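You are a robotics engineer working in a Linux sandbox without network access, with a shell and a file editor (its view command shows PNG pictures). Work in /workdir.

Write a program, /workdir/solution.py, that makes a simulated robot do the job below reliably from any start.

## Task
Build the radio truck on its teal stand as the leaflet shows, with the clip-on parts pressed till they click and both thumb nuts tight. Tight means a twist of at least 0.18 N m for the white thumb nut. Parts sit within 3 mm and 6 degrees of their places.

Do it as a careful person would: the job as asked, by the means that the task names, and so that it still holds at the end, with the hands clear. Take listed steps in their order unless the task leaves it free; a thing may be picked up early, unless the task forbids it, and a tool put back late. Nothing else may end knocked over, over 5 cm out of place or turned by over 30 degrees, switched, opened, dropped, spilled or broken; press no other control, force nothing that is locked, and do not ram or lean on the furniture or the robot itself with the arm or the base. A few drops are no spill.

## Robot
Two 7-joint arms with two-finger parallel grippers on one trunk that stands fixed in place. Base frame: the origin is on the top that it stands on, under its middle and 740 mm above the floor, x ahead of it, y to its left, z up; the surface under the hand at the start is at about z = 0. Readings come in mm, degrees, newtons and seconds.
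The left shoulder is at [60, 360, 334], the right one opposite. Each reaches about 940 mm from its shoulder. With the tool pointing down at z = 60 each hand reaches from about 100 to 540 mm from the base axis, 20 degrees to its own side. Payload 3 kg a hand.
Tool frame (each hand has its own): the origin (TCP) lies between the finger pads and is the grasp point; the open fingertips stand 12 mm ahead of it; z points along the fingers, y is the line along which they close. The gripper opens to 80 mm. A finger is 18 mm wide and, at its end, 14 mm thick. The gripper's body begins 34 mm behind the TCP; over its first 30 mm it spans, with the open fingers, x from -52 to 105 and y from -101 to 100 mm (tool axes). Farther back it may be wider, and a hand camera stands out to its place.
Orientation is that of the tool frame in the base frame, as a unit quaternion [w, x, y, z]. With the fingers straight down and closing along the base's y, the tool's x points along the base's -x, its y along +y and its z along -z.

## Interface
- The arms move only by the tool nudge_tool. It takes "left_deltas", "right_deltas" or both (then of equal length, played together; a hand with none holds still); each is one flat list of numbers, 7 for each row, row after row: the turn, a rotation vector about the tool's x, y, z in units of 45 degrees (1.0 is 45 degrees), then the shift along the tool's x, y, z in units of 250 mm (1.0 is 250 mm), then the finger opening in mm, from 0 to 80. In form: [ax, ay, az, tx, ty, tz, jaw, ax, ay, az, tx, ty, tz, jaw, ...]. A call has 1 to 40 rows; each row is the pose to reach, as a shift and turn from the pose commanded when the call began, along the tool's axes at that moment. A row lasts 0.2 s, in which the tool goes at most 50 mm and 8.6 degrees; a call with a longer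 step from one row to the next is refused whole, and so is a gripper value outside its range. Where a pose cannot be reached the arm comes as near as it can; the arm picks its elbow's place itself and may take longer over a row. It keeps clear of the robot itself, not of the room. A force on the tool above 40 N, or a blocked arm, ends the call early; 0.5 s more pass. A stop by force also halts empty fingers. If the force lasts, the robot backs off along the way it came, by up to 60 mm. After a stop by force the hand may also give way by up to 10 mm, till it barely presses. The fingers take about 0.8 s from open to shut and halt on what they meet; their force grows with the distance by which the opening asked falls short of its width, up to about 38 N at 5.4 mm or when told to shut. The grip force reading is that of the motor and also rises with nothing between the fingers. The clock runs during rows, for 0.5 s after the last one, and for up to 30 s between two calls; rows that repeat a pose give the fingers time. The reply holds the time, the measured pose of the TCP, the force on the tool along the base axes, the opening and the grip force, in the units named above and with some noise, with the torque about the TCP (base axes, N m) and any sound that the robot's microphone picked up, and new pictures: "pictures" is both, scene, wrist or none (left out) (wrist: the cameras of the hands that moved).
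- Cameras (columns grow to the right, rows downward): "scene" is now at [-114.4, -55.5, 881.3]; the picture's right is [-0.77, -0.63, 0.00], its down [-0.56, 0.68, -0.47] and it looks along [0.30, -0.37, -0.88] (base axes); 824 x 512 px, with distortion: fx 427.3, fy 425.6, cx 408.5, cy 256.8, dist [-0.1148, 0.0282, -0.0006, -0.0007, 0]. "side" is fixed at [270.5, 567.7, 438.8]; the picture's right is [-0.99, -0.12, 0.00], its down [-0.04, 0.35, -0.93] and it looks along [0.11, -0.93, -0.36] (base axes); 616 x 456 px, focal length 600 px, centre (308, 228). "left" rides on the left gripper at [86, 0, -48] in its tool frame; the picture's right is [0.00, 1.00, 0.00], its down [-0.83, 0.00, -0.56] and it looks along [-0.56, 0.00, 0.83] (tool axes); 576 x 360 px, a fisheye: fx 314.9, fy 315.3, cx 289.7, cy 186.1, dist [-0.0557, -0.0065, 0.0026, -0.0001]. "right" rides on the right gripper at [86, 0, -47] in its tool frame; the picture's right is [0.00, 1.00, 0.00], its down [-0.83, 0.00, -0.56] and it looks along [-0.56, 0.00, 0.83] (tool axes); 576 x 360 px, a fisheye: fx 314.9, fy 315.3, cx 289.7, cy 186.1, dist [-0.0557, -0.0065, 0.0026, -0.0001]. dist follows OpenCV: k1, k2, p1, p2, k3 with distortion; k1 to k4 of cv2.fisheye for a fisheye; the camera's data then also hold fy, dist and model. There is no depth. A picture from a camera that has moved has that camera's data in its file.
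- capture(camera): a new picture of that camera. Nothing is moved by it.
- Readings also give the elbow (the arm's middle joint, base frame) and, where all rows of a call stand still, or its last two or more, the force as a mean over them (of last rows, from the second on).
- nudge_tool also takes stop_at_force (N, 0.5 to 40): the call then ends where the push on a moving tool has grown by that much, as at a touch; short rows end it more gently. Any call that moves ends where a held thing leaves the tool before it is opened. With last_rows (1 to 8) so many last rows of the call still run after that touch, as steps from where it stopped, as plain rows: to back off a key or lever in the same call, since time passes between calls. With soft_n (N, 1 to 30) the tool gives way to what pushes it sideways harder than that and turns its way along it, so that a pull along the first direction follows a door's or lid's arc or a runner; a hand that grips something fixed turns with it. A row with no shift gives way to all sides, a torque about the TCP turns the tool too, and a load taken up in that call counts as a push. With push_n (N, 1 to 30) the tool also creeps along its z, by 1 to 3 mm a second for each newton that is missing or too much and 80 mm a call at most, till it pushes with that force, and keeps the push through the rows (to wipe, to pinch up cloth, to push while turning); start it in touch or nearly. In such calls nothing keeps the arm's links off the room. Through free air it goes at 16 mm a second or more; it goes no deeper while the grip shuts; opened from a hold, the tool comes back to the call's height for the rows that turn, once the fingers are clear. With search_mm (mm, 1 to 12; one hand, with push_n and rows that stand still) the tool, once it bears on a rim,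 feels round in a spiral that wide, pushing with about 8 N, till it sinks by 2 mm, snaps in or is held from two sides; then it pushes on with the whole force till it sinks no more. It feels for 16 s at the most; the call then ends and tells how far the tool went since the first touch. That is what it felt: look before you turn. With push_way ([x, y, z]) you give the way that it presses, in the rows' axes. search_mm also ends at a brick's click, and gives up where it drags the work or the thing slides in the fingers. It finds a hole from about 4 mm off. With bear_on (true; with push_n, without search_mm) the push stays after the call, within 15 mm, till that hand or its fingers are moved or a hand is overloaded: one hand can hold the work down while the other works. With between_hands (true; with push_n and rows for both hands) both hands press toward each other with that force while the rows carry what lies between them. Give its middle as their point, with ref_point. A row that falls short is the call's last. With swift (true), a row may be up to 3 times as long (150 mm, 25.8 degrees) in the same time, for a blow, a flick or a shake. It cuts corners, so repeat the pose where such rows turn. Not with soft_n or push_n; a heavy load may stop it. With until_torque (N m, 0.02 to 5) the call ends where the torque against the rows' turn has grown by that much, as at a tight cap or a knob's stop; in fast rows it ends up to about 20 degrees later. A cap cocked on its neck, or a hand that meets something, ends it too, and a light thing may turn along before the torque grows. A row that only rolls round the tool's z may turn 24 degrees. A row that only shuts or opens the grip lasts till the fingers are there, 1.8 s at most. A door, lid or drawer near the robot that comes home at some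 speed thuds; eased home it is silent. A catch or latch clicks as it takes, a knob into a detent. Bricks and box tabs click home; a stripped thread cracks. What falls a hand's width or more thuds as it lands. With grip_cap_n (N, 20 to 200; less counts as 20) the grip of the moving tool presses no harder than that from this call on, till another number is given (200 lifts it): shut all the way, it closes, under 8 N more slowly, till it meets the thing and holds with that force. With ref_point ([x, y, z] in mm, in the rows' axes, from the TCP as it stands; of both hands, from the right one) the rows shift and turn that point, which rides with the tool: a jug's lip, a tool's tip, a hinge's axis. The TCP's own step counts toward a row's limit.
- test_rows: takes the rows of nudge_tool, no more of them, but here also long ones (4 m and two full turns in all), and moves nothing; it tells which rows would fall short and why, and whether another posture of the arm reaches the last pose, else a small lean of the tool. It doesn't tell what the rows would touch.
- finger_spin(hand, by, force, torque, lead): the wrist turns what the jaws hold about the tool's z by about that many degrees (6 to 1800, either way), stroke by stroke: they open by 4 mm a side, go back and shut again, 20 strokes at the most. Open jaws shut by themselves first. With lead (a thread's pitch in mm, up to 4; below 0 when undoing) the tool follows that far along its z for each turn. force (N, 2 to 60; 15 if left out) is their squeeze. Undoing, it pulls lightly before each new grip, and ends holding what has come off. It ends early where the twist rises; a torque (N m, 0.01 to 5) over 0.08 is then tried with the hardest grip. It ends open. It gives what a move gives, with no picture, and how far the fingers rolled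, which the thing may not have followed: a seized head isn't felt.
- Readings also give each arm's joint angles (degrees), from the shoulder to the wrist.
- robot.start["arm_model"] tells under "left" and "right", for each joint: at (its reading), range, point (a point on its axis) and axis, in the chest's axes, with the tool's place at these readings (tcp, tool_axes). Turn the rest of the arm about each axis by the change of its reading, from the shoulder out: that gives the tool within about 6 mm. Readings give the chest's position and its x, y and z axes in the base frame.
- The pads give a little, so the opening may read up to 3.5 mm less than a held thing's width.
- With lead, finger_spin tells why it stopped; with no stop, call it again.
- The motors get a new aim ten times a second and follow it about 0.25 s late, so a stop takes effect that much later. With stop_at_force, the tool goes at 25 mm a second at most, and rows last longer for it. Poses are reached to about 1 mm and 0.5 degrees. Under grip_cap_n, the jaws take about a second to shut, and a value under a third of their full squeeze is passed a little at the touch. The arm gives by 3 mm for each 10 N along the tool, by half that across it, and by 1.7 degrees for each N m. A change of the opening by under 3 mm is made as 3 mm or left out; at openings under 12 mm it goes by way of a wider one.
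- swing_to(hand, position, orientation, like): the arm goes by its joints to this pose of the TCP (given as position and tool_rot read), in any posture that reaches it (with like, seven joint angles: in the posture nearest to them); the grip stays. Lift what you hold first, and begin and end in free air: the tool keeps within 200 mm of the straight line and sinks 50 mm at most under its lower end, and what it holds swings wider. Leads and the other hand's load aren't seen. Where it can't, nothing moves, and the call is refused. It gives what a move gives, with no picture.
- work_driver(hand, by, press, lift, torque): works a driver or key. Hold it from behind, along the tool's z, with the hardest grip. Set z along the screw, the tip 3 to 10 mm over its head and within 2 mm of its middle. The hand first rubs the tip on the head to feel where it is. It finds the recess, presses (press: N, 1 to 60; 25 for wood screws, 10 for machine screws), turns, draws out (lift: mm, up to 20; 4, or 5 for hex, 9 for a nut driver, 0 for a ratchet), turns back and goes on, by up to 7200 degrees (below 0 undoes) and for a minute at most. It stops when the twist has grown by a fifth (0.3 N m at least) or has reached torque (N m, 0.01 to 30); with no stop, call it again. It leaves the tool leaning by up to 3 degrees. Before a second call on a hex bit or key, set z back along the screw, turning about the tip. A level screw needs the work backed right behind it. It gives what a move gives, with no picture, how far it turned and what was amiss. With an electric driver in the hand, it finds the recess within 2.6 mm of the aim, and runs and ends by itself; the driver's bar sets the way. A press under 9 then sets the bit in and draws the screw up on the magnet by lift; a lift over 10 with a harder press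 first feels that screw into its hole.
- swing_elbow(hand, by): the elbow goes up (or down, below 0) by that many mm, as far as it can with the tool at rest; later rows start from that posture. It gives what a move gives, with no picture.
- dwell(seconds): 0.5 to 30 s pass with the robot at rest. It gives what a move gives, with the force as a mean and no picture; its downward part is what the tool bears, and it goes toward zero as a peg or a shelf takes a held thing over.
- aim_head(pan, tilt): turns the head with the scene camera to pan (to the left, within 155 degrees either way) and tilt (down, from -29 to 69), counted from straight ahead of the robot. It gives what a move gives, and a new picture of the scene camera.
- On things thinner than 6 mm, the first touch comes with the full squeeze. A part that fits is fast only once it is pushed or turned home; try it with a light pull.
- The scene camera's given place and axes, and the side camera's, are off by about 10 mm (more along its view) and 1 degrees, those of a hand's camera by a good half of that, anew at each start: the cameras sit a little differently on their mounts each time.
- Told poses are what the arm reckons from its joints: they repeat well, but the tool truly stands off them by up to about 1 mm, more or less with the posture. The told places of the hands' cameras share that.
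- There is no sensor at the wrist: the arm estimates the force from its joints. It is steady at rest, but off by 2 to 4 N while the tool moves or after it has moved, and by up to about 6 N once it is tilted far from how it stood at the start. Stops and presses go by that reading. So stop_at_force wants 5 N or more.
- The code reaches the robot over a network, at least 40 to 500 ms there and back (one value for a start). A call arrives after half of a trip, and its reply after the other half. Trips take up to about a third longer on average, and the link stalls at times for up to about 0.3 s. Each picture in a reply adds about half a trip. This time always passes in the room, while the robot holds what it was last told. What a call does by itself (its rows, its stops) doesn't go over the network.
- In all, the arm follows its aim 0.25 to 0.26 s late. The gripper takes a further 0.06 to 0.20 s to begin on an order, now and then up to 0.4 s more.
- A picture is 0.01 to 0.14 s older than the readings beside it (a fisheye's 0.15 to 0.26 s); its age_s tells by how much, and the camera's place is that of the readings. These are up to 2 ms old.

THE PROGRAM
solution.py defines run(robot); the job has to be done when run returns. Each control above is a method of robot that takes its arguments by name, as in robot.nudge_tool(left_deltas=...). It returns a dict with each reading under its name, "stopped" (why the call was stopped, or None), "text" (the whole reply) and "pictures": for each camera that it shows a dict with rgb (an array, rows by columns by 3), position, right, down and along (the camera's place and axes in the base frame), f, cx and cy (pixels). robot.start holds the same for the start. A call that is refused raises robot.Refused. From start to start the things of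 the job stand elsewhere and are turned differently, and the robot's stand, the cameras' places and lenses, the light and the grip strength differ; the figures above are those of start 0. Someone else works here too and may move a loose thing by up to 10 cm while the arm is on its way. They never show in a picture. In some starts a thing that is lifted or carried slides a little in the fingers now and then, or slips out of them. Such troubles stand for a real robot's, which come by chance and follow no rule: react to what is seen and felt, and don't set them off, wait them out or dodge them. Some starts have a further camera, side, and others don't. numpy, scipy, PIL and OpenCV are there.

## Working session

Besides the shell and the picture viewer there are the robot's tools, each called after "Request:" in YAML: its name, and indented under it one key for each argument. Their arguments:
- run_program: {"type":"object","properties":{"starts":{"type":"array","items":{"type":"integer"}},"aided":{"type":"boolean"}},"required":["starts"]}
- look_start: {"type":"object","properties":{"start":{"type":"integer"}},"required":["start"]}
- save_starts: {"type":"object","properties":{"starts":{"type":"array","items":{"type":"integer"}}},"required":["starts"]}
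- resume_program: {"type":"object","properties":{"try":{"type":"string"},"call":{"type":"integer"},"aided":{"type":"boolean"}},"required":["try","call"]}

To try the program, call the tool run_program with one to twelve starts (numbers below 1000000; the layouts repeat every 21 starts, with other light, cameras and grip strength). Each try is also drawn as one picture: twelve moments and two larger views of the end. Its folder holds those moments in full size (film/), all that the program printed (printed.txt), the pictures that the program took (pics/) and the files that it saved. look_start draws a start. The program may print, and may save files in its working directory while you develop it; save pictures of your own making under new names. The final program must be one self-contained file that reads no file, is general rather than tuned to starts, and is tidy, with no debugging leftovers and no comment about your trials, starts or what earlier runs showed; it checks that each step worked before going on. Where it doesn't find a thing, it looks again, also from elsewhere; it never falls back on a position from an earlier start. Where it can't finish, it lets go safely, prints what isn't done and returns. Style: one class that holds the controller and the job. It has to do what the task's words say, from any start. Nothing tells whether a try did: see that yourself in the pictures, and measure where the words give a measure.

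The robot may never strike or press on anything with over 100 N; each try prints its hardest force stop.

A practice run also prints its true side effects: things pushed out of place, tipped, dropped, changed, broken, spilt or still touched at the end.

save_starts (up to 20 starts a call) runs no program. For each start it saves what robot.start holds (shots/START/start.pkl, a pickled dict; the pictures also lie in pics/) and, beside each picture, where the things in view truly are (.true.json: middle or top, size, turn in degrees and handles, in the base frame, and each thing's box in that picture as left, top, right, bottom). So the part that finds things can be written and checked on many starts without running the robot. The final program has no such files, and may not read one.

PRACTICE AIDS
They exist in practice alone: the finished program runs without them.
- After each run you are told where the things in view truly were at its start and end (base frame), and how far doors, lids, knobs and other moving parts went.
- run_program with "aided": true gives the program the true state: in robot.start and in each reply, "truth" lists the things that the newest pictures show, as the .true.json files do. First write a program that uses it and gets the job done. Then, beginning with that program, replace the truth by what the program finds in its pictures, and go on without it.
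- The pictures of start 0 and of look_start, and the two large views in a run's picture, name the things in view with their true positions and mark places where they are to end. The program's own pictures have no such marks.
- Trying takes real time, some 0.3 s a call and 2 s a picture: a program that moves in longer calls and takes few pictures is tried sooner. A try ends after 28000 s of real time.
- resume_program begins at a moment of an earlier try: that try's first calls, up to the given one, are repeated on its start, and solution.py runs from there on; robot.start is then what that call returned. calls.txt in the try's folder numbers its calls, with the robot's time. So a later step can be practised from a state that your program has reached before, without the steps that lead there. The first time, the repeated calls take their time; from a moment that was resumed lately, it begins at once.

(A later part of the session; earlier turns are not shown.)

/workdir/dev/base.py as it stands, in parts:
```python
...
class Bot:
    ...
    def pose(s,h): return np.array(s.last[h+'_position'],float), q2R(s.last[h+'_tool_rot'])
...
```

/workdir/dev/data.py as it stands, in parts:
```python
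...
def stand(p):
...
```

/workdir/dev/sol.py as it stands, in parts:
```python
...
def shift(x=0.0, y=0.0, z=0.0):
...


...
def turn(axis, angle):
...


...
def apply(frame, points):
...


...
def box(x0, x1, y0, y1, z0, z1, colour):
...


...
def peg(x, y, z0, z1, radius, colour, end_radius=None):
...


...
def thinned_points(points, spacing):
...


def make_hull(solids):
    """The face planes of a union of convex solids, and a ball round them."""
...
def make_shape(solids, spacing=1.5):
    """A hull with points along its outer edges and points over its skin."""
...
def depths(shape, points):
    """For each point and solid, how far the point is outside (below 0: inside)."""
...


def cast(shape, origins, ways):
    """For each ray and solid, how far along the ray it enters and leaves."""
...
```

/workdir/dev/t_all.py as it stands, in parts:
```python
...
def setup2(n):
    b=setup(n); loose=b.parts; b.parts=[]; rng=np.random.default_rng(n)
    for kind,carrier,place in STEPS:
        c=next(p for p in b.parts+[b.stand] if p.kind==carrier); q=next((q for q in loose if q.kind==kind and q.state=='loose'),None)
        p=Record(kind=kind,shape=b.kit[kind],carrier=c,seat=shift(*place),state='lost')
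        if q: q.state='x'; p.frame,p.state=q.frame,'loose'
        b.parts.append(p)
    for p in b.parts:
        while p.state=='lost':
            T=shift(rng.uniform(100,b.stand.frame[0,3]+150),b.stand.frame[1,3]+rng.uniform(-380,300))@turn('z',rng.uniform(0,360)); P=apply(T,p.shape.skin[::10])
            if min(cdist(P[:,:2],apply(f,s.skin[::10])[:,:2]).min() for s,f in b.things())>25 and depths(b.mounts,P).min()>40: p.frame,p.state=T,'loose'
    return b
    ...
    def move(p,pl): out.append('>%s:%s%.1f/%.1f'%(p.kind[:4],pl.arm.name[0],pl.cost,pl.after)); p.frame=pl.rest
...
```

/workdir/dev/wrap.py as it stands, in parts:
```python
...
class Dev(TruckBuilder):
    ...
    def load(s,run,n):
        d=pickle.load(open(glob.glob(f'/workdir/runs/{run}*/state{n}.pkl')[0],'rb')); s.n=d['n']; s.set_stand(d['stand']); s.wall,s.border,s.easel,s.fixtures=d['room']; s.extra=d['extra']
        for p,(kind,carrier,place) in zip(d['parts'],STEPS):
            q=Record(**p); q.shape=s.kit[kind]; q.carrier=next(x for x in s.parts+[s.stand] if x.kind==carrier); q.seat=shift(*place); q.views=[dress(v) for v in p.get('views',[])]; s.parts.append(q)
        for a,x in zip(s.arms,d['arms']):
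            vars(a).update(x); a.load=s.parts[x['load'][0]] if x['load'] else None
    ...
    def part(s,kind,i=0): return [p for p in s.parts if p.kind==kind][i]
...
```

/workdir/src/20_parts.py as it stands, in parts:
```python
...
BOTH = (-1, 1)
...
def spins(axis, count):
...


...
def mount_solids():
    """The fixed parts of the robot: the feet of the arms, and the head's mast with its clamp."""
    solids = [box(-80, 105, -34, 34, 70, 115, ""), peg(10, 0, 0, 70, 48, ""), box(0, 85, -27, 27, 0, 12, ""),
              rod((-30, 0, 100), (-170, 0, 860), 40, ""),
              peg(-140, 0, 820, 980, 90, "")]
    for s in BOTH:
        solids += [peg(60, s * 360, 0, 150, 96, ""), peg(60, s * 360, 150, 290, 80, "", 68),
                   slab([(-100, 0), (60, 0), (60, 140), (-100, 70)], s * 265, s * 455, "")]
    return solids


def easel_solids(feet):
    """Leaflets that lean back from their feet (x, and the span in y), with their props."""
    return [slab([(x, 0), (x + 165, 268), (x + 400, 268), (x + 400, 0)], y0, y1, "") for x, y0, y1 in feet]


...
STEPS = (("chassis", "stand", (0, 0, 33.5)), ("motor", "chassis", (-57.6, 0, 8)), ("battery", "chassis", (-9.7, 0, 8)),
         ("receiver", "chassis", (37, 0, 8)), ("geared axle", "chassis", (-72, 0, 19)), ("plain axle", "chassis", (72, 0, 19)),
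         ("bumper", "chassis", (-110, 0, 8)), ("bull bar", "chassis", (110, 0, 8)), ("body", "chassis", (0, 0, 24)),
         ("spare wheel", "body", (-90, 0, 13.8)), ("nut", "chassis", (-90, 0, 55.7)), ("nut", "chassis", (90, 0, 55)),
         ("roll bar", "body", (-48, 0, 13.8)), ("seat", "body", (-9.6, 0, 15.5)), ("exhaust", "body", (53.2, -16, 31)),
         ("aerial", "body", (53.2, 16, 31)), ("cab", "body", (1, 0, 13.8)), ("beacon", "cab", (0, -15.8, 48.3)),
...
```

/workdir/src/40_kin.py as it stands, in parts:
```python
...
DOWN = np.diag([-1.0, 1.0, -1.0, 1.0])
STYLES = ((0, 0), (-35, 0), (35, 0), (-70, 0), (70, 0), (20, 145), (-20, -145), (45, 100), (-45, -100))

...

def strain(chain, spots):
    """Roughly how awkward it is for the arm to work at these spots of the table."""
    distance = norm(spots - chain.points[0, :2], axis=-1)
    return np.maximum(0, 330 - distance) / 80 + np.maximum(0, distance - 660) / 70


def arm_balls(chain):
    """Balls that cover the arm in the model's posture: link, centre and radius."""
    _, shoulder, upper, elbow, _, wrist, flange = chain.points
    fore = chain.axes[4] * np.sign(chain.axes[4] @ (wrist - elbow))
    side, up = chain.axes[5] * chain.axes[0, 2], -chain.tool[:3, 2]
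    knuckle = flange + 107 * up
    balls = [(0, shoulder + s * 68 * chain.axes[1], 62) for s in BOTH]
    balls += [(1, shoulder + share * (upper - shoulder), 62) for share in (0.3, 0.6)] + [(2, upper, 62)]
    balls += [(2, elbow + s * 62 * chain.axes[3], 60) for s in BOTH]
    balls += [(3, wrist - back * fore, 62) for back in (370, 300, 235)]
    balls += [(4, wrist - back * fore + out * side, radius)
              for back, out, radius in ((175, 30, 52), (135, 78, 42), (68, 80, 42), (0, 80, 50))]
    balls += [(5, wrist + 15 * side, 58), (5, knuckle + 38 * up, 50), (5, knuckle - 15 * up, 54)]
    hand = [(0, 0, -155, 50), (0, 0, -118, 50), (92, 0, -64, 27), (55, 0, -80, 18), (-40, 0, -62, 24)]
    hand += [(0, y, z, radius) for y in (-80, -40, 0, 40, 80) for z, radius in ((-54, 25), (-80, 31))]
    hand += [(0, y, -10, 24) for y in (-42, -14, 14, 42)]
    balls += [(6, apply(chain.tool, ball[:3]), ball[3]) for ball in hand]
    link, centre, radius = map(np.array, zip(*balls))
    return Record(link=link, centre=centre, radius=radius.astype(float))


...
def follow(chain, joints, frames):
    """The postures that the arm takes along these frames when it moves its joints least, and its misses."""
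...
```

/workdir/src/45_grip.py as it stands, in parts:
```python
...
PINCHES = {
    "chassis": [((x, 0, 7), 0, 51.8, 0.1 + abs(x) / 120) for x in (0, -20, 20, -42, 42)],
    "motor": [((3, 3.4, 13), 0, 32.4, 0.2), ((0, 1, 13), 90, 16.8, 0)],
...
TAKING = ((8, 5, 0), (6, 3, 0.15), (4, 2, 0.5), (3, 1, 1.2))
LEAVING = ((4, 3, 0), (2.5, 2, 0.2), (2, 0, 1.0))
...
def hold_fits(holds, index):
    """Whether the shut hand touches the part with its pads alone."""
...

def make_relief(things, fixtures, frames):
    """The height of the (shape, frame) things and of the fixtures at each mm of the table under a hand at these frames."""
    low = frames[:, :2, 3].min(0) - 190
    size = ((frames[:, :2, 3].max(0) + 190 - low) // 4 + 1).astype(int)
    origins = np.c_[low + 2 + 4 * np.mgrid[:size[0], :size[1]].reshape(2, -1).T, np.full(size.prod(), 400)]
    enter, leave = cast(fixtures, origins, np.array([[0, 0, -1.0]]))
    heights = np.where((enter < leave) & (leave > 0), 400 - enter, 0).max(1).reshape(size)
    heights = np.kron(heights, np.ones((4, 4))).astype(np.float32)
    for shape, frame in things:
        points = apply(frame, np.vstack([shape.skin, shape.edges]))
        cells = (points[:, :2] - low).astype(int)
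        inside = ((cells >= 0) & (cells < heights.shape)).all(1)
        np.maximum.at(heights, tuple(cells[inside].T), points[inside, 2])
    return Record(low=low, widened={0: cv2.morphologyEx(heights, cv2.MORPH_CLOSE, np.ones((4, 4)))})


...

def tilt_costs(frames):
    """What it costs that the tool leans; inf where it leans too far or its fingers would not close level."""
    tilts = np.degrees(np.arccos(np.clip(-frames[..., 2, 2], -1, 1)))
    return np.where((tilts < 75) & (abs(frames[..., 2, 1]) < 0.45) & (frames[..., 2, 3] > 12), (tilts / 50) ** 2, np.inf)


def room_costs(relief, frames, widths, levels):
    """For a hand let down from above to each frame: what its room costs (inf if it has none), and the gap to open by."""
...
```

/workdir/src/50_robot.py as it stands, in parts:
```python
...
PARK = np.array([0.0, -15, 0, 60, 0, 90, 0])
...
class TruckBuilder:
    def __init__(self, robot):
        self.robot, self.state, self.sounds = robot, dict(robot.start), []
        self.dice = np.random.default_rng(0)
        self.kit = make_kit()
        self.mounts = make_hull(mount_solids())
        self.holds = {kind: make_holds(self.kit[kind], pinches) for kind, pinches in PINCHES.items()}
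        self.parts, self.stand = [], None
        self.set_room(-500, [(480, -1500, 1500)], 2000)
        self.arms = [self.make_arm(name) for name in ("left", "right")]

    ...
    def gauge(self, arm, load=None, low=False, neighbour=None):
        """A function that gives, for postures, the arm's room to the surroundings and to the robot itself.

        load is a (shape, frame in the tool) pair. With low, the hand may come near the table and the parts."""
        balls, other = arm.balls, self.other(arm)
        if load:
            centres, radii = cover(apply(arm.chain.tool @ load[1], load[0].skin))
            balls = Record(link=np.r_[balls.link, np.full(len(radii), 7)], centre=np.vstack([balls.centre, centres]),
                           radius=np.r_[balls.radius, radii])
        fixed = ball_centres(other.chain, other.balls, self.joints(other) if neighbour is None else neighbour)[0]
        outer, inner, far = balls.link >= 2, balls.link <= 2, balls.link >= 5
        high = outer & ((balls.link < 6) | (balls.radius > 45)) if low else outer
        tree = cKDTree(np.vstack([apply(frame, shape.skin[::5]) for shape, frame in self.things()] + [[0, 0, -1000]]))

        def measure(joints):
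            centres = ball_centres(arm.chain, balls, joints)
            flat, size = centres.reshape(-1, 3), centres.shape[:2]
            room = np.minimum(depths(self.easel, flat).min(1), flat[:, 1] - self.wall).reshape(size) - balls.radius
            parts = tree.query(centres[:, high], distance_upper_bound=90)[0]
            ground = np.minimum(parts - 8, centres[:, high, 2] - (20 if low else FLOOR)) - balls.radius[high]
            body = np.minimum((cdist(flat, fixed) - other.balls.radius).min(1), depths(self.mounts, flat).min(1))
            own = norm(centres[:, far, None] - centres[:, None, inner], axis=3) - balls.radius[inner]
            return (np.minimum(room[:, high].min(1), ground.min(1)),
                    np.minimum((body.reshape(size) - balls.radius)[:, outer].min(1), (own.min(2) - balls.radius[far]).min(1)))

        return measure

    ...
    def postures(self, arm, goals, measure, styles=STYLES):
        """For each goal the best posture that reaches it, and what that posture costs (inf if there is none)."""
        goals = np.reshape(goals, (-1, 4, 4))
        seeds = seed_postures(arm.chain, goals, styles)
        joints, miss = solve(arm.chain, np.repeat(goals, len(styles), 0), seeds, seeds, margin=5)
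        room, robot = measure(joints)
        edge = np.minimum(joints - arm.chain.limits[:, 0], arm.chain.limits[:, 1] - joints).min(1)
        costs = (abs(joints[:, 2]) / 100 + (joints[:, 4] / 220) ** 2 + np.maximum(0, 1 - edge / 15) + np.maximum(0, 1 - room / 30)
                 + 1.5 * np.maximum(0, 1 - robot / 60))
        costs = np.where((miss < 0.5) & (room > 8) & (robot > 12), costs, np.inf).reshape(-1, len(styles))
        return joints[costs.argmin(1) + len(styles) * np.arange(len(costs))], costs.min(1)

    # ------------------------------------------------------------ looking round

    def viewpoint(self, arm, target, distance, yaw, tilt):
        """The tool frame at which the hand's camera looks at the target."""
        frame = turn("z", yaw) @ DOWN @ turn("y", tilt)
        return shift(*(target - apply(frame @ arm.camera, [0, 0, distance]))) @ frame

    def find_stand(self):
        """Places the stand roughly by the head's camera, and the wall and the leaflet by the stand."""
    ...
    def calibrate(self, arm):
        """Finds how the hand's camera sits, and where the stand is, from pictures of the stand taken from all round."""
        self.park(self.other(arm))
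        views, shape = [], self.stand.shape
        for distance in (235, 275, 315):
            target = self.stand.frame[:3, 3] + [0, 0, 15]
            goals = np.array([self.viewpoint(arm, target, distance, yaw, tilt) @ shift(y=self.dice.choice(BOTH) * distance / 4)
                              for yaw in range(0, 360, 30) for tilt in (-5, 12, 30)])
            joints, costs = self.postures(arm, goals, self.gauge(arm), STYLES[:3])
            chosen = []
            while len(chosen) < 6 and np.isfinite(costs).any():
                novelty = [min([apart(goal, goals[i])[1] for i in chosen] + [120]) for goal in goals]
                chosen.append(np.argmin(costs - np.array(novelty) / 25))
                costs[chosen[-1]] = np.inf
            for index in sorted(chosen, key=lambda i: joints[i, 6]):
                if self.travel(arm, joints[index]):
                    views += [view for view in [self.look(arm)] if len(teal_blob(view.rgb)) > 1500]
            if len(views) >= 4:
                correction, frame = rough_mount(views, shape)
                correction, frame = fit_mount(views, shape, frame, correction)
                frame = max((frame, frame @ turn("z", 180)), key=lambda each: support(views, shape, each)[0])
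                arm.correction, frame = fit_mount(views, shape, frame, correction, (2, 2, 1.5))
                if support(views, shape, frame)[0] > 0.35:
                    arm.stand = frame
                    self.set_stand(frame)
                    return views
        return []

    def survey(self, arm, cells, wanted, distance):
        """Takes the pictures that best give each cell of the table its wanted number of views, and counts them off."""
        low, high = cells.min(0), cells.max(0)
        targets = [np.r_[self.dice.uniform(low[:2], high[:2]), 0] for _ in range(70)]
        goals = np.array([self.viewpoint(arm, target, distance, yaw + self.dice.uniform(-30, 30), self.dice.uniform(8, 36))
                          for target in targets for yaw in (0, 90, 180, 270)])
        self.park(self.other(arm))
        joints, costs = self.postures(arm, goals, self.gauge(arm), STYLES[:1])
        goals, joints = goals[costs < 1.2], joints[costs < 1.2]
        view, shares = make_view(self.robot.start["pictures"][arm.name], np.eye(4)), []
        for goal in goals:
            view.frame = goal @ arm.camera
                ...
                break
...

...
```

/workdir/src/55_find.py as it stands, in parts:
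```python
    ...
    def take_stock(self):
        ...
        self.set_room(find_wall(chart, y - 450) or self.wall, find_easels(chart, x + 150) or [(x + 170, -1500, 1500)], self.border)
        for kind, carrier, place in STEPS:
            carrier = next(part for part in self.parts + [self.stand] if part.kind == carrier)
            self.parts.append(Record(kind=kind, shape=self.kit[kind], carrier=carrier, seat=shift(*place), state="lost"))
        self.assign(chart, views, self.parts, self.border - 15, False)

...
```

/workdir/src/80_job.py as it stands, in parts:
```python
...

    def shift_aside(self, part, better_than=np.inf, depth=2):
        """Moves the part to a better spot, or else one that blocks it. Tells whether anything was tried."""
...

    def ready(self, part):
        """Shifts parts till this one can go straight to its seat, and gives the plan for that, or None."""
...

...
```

```bash
cd /workdir
python3 - <<'E'
p='/workdir/src/20_parts.py'; s=open(p).read()
s=s.replace('peg(60, s * 360, 0, 150, 96, ""), peg(60, s * 360, 150, 290, 80, "", 68)','peg(60, s * 360, 0, 140, 78, "", 62), peg(60, s * 360, 140, 290, 62, "")')
s=s.replace('''def easel_solids(feet):''','''def plinth_solids():
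    """The space round the feet of the arms that a carried part must keep out of."""
    return [box(-100, 160, s * 260, s * 460, 0, 160, "") for s in BOTH]


def easel_solids(feet):''')
open(p,'w').write(s)

p='/workdir/src/50_robot.py'; s=open(p).read()
s=s.replace("self.mounts = make_hull(mount_solids())","self.mounts, self.plinths = make_hull(mount_solids()), make_hull(plinth_solids())")
s=s.replace('''            own = norm(''','''            body = np.minimum(body, np.where(carried, depths(self.plinths, flat).min(1).reshape(size), np.inf).ravel())
            own = norm(''')
s=s.replace("outer, inner, far = balls.link >= 2, balls.link <= 2, balls.link >= 5","outer, inner, far, carried = balls.link >= 2, balls.link <= 2, balls.link >= 5, balls.link == 7")
s=s.replace('''            body = np.minimum((cdist(flat, fixed) - other.balls.radius).min(1), depths(self.mounts, flat).min(1))
            body = np.minimum(body, np.where(carried, depths(self.plinths, flat).min(1).reshape(size), np.inf).ravel())
''','''            body = np.minimum.reduce([(cdist(flat, fixed) - other.balls.radius).min(1).reshape(size),
                                      depths(self.mounts, flat).min(1).reshape(size) + np.where(high, 0, 22),
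                                      depths(self.plinths, flat).min(1).reshape(size) + np.where(carried, 0, np.inf)])
''').replace("(body.reshape(size) - balls.radius)","(body - balls.radius)")
open(p,'w').write(s)

p='/workdir/src/45_grip.py'; s=open(p).read()
i=s.index("def make_relief"); j=s.index("def tilt_costs")
s=s[:i]+'''def make_relief(things, fixtures, spots, slant=np.zeros(2)):
    """The height of the fixtures and of the (shape, frame) things over each mm of the table round the spots.

    Heights are taken along lines that lean by the slant (mm aside for each mm up)."""
    reach = 190 + 200 * abs(slant)
    low = spots.min(0) - reach
    size = ((spots.max(0) + reach - low) // 4 + 1).astype(int)
    origins = np.c_[low + 2 + 4 * np.mgrid[:size[0], :size[1]].reshape(2, -1).T + 400 * slant, np.full(size.prod(), 400)]
    heights = []
    for batch in np.array_split(origins, len(origins) // 5000 + 1):
        enter, leave = cast(fixtures, batch, -np.r_[slant, 1][None])
        heights.append(np.where((enter < leave) & (leave > 0), np.maximum(400 - enter, 0), 0).max(1))
    heights = np.kron(np.concatenate(heights).reshape(size), np.ones((4, 4))).astype(np.float32)
    for shape, frame in things:
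        points = apply(frame, np.vstack([shape.skin, shape.edges]))
        cells = (points[:, :2] - points[:, 2:] * slant - low).astype(int)
        inside = ((cells >= 0) & (cells < heights.shape)).all(1)
        np.maximum.at(heights, tuple(cells[inside].T), points[inside, 2])
    return Record(low=low, slant=slant, widened={0: cv2.morphologyEx(heights, cv2.MORPH_CLOSE, np.ones((3, 3)))})


def headroom(relief, frames, points, margin):
    """For each frame, how high its lowest points stay over all that lies within the margin of them."""
    if margin not in relief.widened:
        kernel = cv2.getStructuringElement(cv2.MORPH_ELLIPSE, (2 * margin + 1,) * 2)
        relief.widened[margin] = cv2.dilate(relief.widened[0], kernel)
    points = points @ frames[:, :3, :3].transpose(0, 2, 1) + frames[:, None, :3, 3]
    cells = (points[..., :2] - points[..., 2:] * relief.slant - relief.low).astype(int)
    return (points[..., 2] - relief.widened[margin][cells[..., 0], cells[..., 1]]).min(1)


'''+s[j:]
s=s.replace("for x in (0, -20, 20, -42, 42)]","for x in (0, -20, 20, -36, 36, -48, 48)]")
open(p,'w').write(s)

p='/workdir/src/40_kin.py'; s=open(p).read()
s=s.replace("(45, 100), (-45, -100))","(45, 100), (-45, -100),\n          (100, -140), (-100, 140))")
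open(p,'w').write(s)
E
cat > src/60_plan.py <<'E'

    # ------------------------------------------------------------ planning a move

    def approach(self, arm, frames, costs, load=None, neighbour=PARK, slant=np.zeros(2)):
        """The best way down to one of the tool frames: its index, cost, lowest posture and hovering posture; or None."""
        low, high = self.gauge(arm, None, True, neighbour), self.gauge(arm, load, False, neighbour)
        distances = norm((frames[:, :3, 3] - 207 * frames[:, :3, 2])[:, :2] - arm.chain.points[0, :2], axis=1)
        chosen = np.flatnonzero(np.isfinite(costs) & (distances < 850))
        chosen = chosen[np.argsort(costs[chosen] + strain(distances[chosen]))[:24]]
        if len(chosen) == 0:
            return None
        joints, extra = self.postures(arm, frames[chosen], low)
        extra += costs[chosen, None]
        for goal, style in np.argwhere(np.isfinite(extra))[np.argsort(extra[np.isfinite(extra)])[:8]]:
            way = [shift(*rise * slant, rise) @ frames[chosen[goal]] for rise in range(15, 250, 15)]
            line, miss = follow(arm.chain, joints[goal, style], way)
            fine, (room, robot) = np.cumprod((miss < 0.5) & (np.minimum(*low(line)) > 6)), high(line)
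            hovers = np.flatnonzero(fine * (room > 12) * (robot > 5) * (np.arange(len(line)) > 2))
            if len(hovers):
                hover = line[hovers[(np.minimum(robot, 25) - np.arange(len(line)))[hovers].argmax()]]
                return Record(index=chosen[goal], cost=extra[goal, style], posture=joints[goal, style], hover=hover)
        return None

    def plan(self, part, starts, targets, things, lean=180):
        """The cheapest way for an arm to take the part from one of the starts to one of the targets, or None.

        starts and targets are each frames and their costs; at the target the tool leans by at most lean."""
        holds, best = self.holds[part.kind], None
        picks, places = starts[0][:, None] @ holds.frames, targets[0][:, None] @ holds.frames
        extra = np.reshape(targets[1], (-1, 1)) + np.where(-places[..., 2, 2] < np.cos(np.radians(lean)), np.inf, 0)
        bounds = holds.costs + tilt_costs(picks).min(0) + (tilt_costs(places) + extra).min(0)
        middles = [(frames @ np.r_[part.shape.middle, 1])[:, :2] for frames in (starts[0], targets[0])]
        spans = [np.vstack([each - part.shape.radius, each + part.shape.radius]) for each in middles]
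        there = make_relief(things, self.fixtures, spans[1])
        cornered = depths(self.mounts, np.c_[middles[0], np.full(len(starts[0]), 90)]).min(1).max() < 70
        for slant in np.array([(0, 0), (0, 0.8), (0, -0.8), (0.8, 0)])[:4 if cornered else 1]:
            around = make_relief(things, self.fixtures, spans[0], slant)
            for bearing in dict.fromkeys(holds.bearings[np.argsort(bounds)[:np.isfinite(bounds).sum()]]):
                group = np.flatnonzero((holds.bearings == bearing) & np.isfinite(bounds))
                if best and bounds[group].min() + np.min(starts[1]) > best.cost - 0.4:
                    break
                taking, gaps = room_costs(around, picks[:, group], holds.widths[group], TAKING)
                taking += np.reshape(starts[1], (-1, 1))
                possible = np.isfinite(taking.min(0))
                group, taking, gaps = group[possible], taking[:, possible], gaps[:, possible]
                leaving, slacks = room_costs(there, places[:, group], holds.widths[group], LEAVING)
                leaving += extra[:, group]
                costs = holds.costs[group] + taking.min(0) + leaving.min(0)
                chosen = next((i for i in np.argsort(costs) if np.isfinite(costs[i]) and hold_fits(holds, group[i])), None)
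                for arm in self.arms if chosen is not None and not (best and costs[chosen] > best.cost - 0.2) else ():
                    index = group[chosen]
                    load = part.shape, inv(holds.frames[index])
                    pick = self.approach(arm, picks[:, index], taking[:, chosen], load, slant=slant)
                    place = pick and self.approach(arm, places[:, index], leaving[:, chosen], load)
                    if place and not (best and holds.costs[index] + pick.cost + place.cost > best.cost):
                        best = Record(arm=arm, cost=holds.costs[index] + pick.cost + place.cost, pick=pick, place=place,
                                      start=starts[0][pick.index], target=targets[0][place.index], slant=slant,
                                      hold=holds.frames[index], width=holds.widths[index],
                                      gap=gaps[pick.index, chosen], slack=slacks[place.index, chosen])
            if best:
                break
        return best

    def seat_frame(self, part):
        carrier = part.carrier
        return (carrier.frame if carrier.state == "fitted" else self.seat_frame(carrier)) @ part.seat

    def things_then(self, part):
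        """What else will stand about when the part's turn comes."""
        waiting = [each for each in self.parts[:part.step] if each.state != "fitted"]
        return self.things(part, *waiting) + [(each.shape, self.seat_frame(each)) for each in waiting]

    def plan_fitting(self, part, starts=None):
        """The plan that takes the part straight to its seat when its turn comes, from where it lies or from one of the starts."""
        symmetries = part.shape.symmetries
        return self.plan(part, starts or (part.frame @ symmetries, 0), (self.seat_frame(part) @ symmetries, 0),
                         self.things_then(part), 2 if part.kind == "nut" else 26)

    def free_spots(self, part, pose, shunned=None):
        """Frames at which the part could rest in this pose on the best free spots of the table, and their costs."""
        x, y = self.stand.frame[:2, 3]
        things = self.things(part) + [(each.shape, self.seat_frame(each)) for each in self.parts if each.state != "fitted"]
        spots = np.mgrid[130:x + 170:15, max(self.wall + 80, y - 480):self.border - 30:15].reshape(2, -1).T
        relief = make_relief(things + [(make_shape(plinth_solids(), 6), np.eye(4))], self.fixtures, spots)
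        low, tall = (cv2.distanceTransform((relief.widened[0] < height).astype(np.uint8), cv2.DIST_L2, 3) for height in (2, 44))
        turns = spins("z", 12) @ pose
        points = thinned_points(part.shape.skin, 8) @ turns[:, :3, :3].transpose(0, 2, 1) + turns[:, None, :3, 3]
        cells = (spots[:, None, None] + points[..., :2] - relief.low).astype(int)
        room, high = low[cells[..., 0], cells[..., 1]].min(2), points[..., 2].max() > 44
        costs = np.where(room > 9, 2 * np.maximum(0, 1 - room / (70 if high else 35)) ** 2, np.inf)
        costs += (np.maximum(0, 1 - tall[tuple((spots - relief.low).astype(int).T)] / 125)
                  + norm(spots - part.frame[:2, 3], axis=1) / 1500)[:, None]
        if shunned:
            costs[norm(spots - apply(shunned.frame, shunned.shape.middle)[:2], axis=1) < (140 if high else 80)] = np.inf
        left, right = (strain(norm(spots - arm.chain.points[0, :2], axis=1)) for arm in self.arms)
        free, chosen = costs.min(1), []
        for strains in [left + right, left, left + right, right] * 3:
            if np.isfinite(free.min()):
                chosen.append((free + 2 * strains).argmin())
                free[norm(spots - spots[chosen[-1]], axis=1) < 60] = np.inf
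        pairs = [(spot, yaw) for spot in chosen for yaw in range(12) if costs[spot, yaw] < costs[spot].min() + 1]
        return (np.reshape([shift(*spots[spot]) @ turns[yaw] for spot, yaw in pairs], (-1, 4, 4)),
                np.array([costs[pair] for pair in pairs]))

    def plan_setting(self, part, starts, frames, costs, things):
        """The plan that sets the part down at one of the frames; one that is being turned over may be let go leaning."""
        turned = (starts[0][0] @ part.shape.symmetries)[:, 2, :3] @ frames[0, 2, :3] < 0.8
        leans = [0, -12, 12, -28, 28][:1 if not turned.all() else 5 if part.shape.centre[2] < 10 else 3]
        targets = np.concatenate([frames @ turn("y", lean) for lean in leans])
        targets[:, 2, 3] = -(targets[:, 2, :3] @ part.shape.corners.T).min(1)
        plan = self.plan(part, starts, (targets, np.add.outer(np.abs(leans) / 15, costs).ravel()), things)
        if plan:
            plan.rest = frames[plan.place.index % len(frames)]
        return plan

    def plan_next(self, part, frames, costs):
        """The plan that would follow if the part rested at the best of the frames: to its seat, or else to stand it up."""
        upright = part.shape.templates[0].pose
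        if (frames[0] @ part.shape.symmetries)[:, 2, 2].max() > 0.9:
            return self.plan_fitting(part, (frames, costs))
        stands, extra = self.free_spots(part, upright)
        return len(stands) and self.plan_setting(part, (frames, costs), stands[::2], extra[::2], self.things_then(part))

    def plan_shift(self, part, shunned=None):
        """A plan that puts the part on a free spot, upright if it can, from where its way is easier; or None.

        Its "after" is the cost of the move that would follow."""
        here, things, found = (part.frame @ part.shape.symmetries, 0), self.things(part), []
        poses = [template.pose for template in part.shape.templates]
        now = max(range(len(poses)), key=lambda index: (here[0][:, 2, :3] @ poses[index][2, :3]).max())
        quarters = [index for index, pose in enumerate(poses) if abs(pose[2, 2]) < 0.3 and poses[now][2, 2] < -0.5]
        for index in dict.fromkeys([0] + quarters + [now]):
            frames, costs = self.free_spots(part, poses[index], shunned)
            for attempt in range(5):
                if len(frames) == 0:
                    break
                after = self.plan_next(part, frames, costs) if index == now and attempt < 4 else None
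                chosen = [after.pick.index] if after else np.arange(len(frames))
                plan = self.plan_setting(part, here, frames[chosen], costs[chosen], things)
                if plan:
                    after = after or self.plan_next(part, plan.rest[None], 0)
                    plan.after = after.cost - costs[chosen][0] * (len(chosen) == 1) + 2 * (index > 0) if after else 20
                    if after:
                        return plan
                    found.append(plan)
                elif not after:
                    break
                tried = (plan.rest if plan else frames[chosen[0]])[:2, 3]
                rest = norm(frames[:, :2, 3] - tried, axis=1) > 40
                frames, costs = frames[rest], costs[rest]
        return min(found, key=lambda plan: plan.cost, default=None)

    def blocker(self, part):
        """A loose part that leaves the hand too little room at this one, or None."""
        here = part.frame @ part.shape.symmetries, 0
        tree, gaps = cKDTree(apply(part.frame, part.shape.skin)[:, :2]), []
        others = [each for each in self.parts if each.state == "loose" and each is not part]
        for each in others:
            points = apply(each.frame, each.shape.skin)
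            gaps.append((tree.query(points[:, :2])[0] / np.where(points[:, 2] > 42, 130, 45)).min())
        near = [others[index] for index in np.argsort(gaps) if gaps[index] < 1]
        if not self.plan(part, here, (here[0], 0), self.things(part, *near)):
            return None
        return next((each for each in near if self.plan(part, here, (here[0], 0), self.things(part, each))), near[0] if near else None)

    def truck_distance(self, part):
        """How far the part lies from the outline of the finished truck."""
        points = abs(apply(inv(self.stand.frame) @ part.frame, part.shape.skin)[:, :2]) - [128, 54]
        return norm(np.maximum(points, 0), axis=1).min()
E
python3 - <<'E'
p='/workdir/src/40_kin.py'; s=open(p).read()
i=s.index("def strain"); j=s.index("def arm_balls")
s=s[:i]+'''def strain(distance):
    """Roughly how awkward it is for an arm to work this far from its shoulder's axis."""
    return np.maximum(0, 330 - distance) / 80 + np.maximum(0, distance - 660) / 70


'''+s[j:]
open(p,'w').write(s)
p='/workdir/src/50_robot.py'; s=open(p).read()
s=s.replace('''"""For each goal the best posture that reaches it, and what that posture costs (inf if there is none)."""''','''"""For each goal and style a posture, and what it costs (inf if it does not reach the goal freely)."""''')
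i=s.index("        costs = np.where((miss < 0.5)"); j=s.index("    # ------------------------------------------------------------ looking round")
s=s[:i]+'''        costs = np.where((miss < 0.5) & (room > 8) & (robot > 12), costs, np.inf)
        return joints.reshape(len(goals), -1, 7), costs.reshape(len(goals), -1)

    def best_postures(self, arm, goals, styles):
        joints, costs = self.postures(arm, goals, self.gauge(arm), styles)
        return joints[np.arange(len(joints)), costs.argmin(1)], costs.min(1)

'''+s[j:]
s=s.replace("self.postures(arm, goals, self.gauge(arm), STYLES[:3])","self.best_postures(arm, goals, STYLES[:3])").replace("self.postures(arm, goals, self.gauge(arm), STYLES[:1])","self.best_postures(arm, goals, STYLES[:1])")
open(p,'w').write(s)
p='/workdir/src/55_find.py'; s=open(p).read()
s=s.replace('''        for kind, carrier, place in STEPS:''','''        for step, (kind, carrier, place) in enumerate(STEPS):''').replace('seat=shift(*place), state="lost"','seat=shift(*place), step=step, state="lost"')
open(p,'w').write(s)
p='/workdir/src/80_job.py'; s=open(p).read()
i=s.index("    def shift_aside"); j=s.index("    def ready")
s=s[:i]+'''    def shift_aside(self, part, better_than=np.inf, shunned=None):
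        """Moves the part to a better spot, or else one that blocks it. Tells whether anything was tried."""
        plan = self.plan_shift(part, shunned)
        if plan is None:
            other = better_than == np.inf and not shunned and self.blocker(part)
            return bool(other) and self.shift_aside(other, shunned=part)
        if plan.after > better_than:
            return False
        self.move(part, plan)
        return True

'''+s[j:]
open(p,'w').write(s)
for p in ('/workdir/dev/t_all.py',):
    s=open(p).read(); s=s.replace("seat=shift(*place),state='lost')","seat=shift(*place),state='lost',step=len(b.parts))"); open(p,'w').write(s)
p='/workdir/dev/wrap.py'; s=open(p).read(); s=s.replace("q.seat=shift(*place);","q.seat=shift(*place); q.step=len(s.parts);"); open(p,'w').write(s)
E
rm /tmp/fail*.pkl; ./build.sh; cd dev; export OMP_NUM_THREADS=1 OPENBLAS_NUM_THREADS=1; (timeout 570 python3 t_all.py 0 1 > /tmp/a.txt 2>&1 &  timeout 570 python3 t_all.py 3 6 > /tmp/b.txt 2>&1; wait); cat /tmp/a.txt /tmp/b.txt | tail -20
```

```text
0 [ 325. -300.] 103s >aeri:l0.4/0.2 >plai:l1.1/0.1 >gear:l0.8/0.1 >rece:r1.0/1.1 >batt:r0.9/1.1 >nut:l3.2/0.4 >nut:r1.9/0.5 >plai:l1.0/0.1 >exha:r2.2/5.3 >bump:r0.8/1.1 (63s) >bull:r3.0/2.8 BULL =r2.8 >roll:r3.9/0.0 >seat:r0.5/0.3 >exha:r3.0/1.0
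1 [325.   0.] 44s >seat:l0.6/0.1 >bull:r3.5/1.0 >spar:r0.8/0.4 >rece:r1.3/0.4 >nut:l0.4/0.2 >exha:l5.5/0.6 >bump:l0.9/0.6 (19s) >chas:l5.9/0.8 >batt:r0.6/0.6 >roll:r1.1/5.6 >roll:l3.6/0.0
3 [275.   0.] 82s >aeri:l0.7/0.2 >cab:r1.1/0.1 >body:l0.2/0.1 >seat:r0.4/0.1 >roll:r5.2/0.1 >beac:l0.9/0.2 >nut:l2.9/0.1 >exha:l1.6/5.4 (21s) MOTOR=XX >rece:l2.0/0.7 BULL =XX(36s) >exha:r3.2/0.0
6 [ 275. -250.] 161s >bull:r3.2/1.8 >roll:l1.3/6.4 >rece:l1.8/0.8 >beac:l0.8/0.7 >beac:l1.9/0.6 >nut:l2.2/1.1 (72s) CHASS=XX >batt:r2.3/0.7 GEARE=XX >bull:r1.2/1.8 >nut:r3.6/0.2 >roll:r3.9/0.3 >exha:r5.3/0.6 >cab:r5.7/0.2
```

```bash
cd /workdir; ls; ls src dev runs; wc -l src/*.py; cat build.sh
```

```text
build.sh
dev
leaf1.png
leaf2.png
leaf3.png
leaf4.png
m.png
m1.png
m2.png
m3.png
m4.png
pics
runs
shots
solution.py
src
start0
dev:
X.pkl
__pycache__
base.py
cam.py
crop.py
data.py
ex.py
fake.py
geo.py
kin.py
lay.py
leaf.py
leaf2.py
models.py
par.json
show.py
sol.py
st_a.pkl
st_b.pkl
sv.py
t_all.py
t_b.py
t_c.py
t_c2.py
t_c3.py
t_d.py
t_e.py
t_fit.py
t_fit2.py
t_fit3.py
t_g.py
t_hand.py
t_j.py
t_kin.py
t_lay.py
t_lay2.py
t_m.py
t_p.py
t_plan.py
t_reach.py
t_s.py
t_stand.py
t_sv.py
t_v.py
t_why.py
t_x.py
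wrap.py
xp.py

runs:
002_start1
003_start1
004_start1
005_start1
006_start1
007_start1
008_start1
009_start1
010_start1
011_start3
012_start3
013_start3
014_start3
015_start3
016_start3
017_start3
018_start0
018_start3
019_start13
019_start16
019_start2
019_start4
019_start5
019_start6
019_start7
020_start1
021_start1
022_start1
023_start1
024_start1
025_start1

src:
10_geo.py
20_parts.py
30_vision.py
35_detect.py
40_kin.py
45_grip.py
50_robot.py
55_find.py
60_plan.py
70_handle.py
80_job.py
  170 src/10_geo.py
  150 src/20_parts.py
  238 src/30_vision.py
  291 src/35_detect.py
  125 src/40_kin.py
  114 src/45_grip.py
  332 src/50_robot.py
   63 src/55_find.py
  169 src/60_plan.py
   62 src/70_handle.py
   36 src/80_job.py
 1750 total
#!/bin/bash
cat /workdir/src/[0-9]*.py > /workdir/dev/sol.py
```

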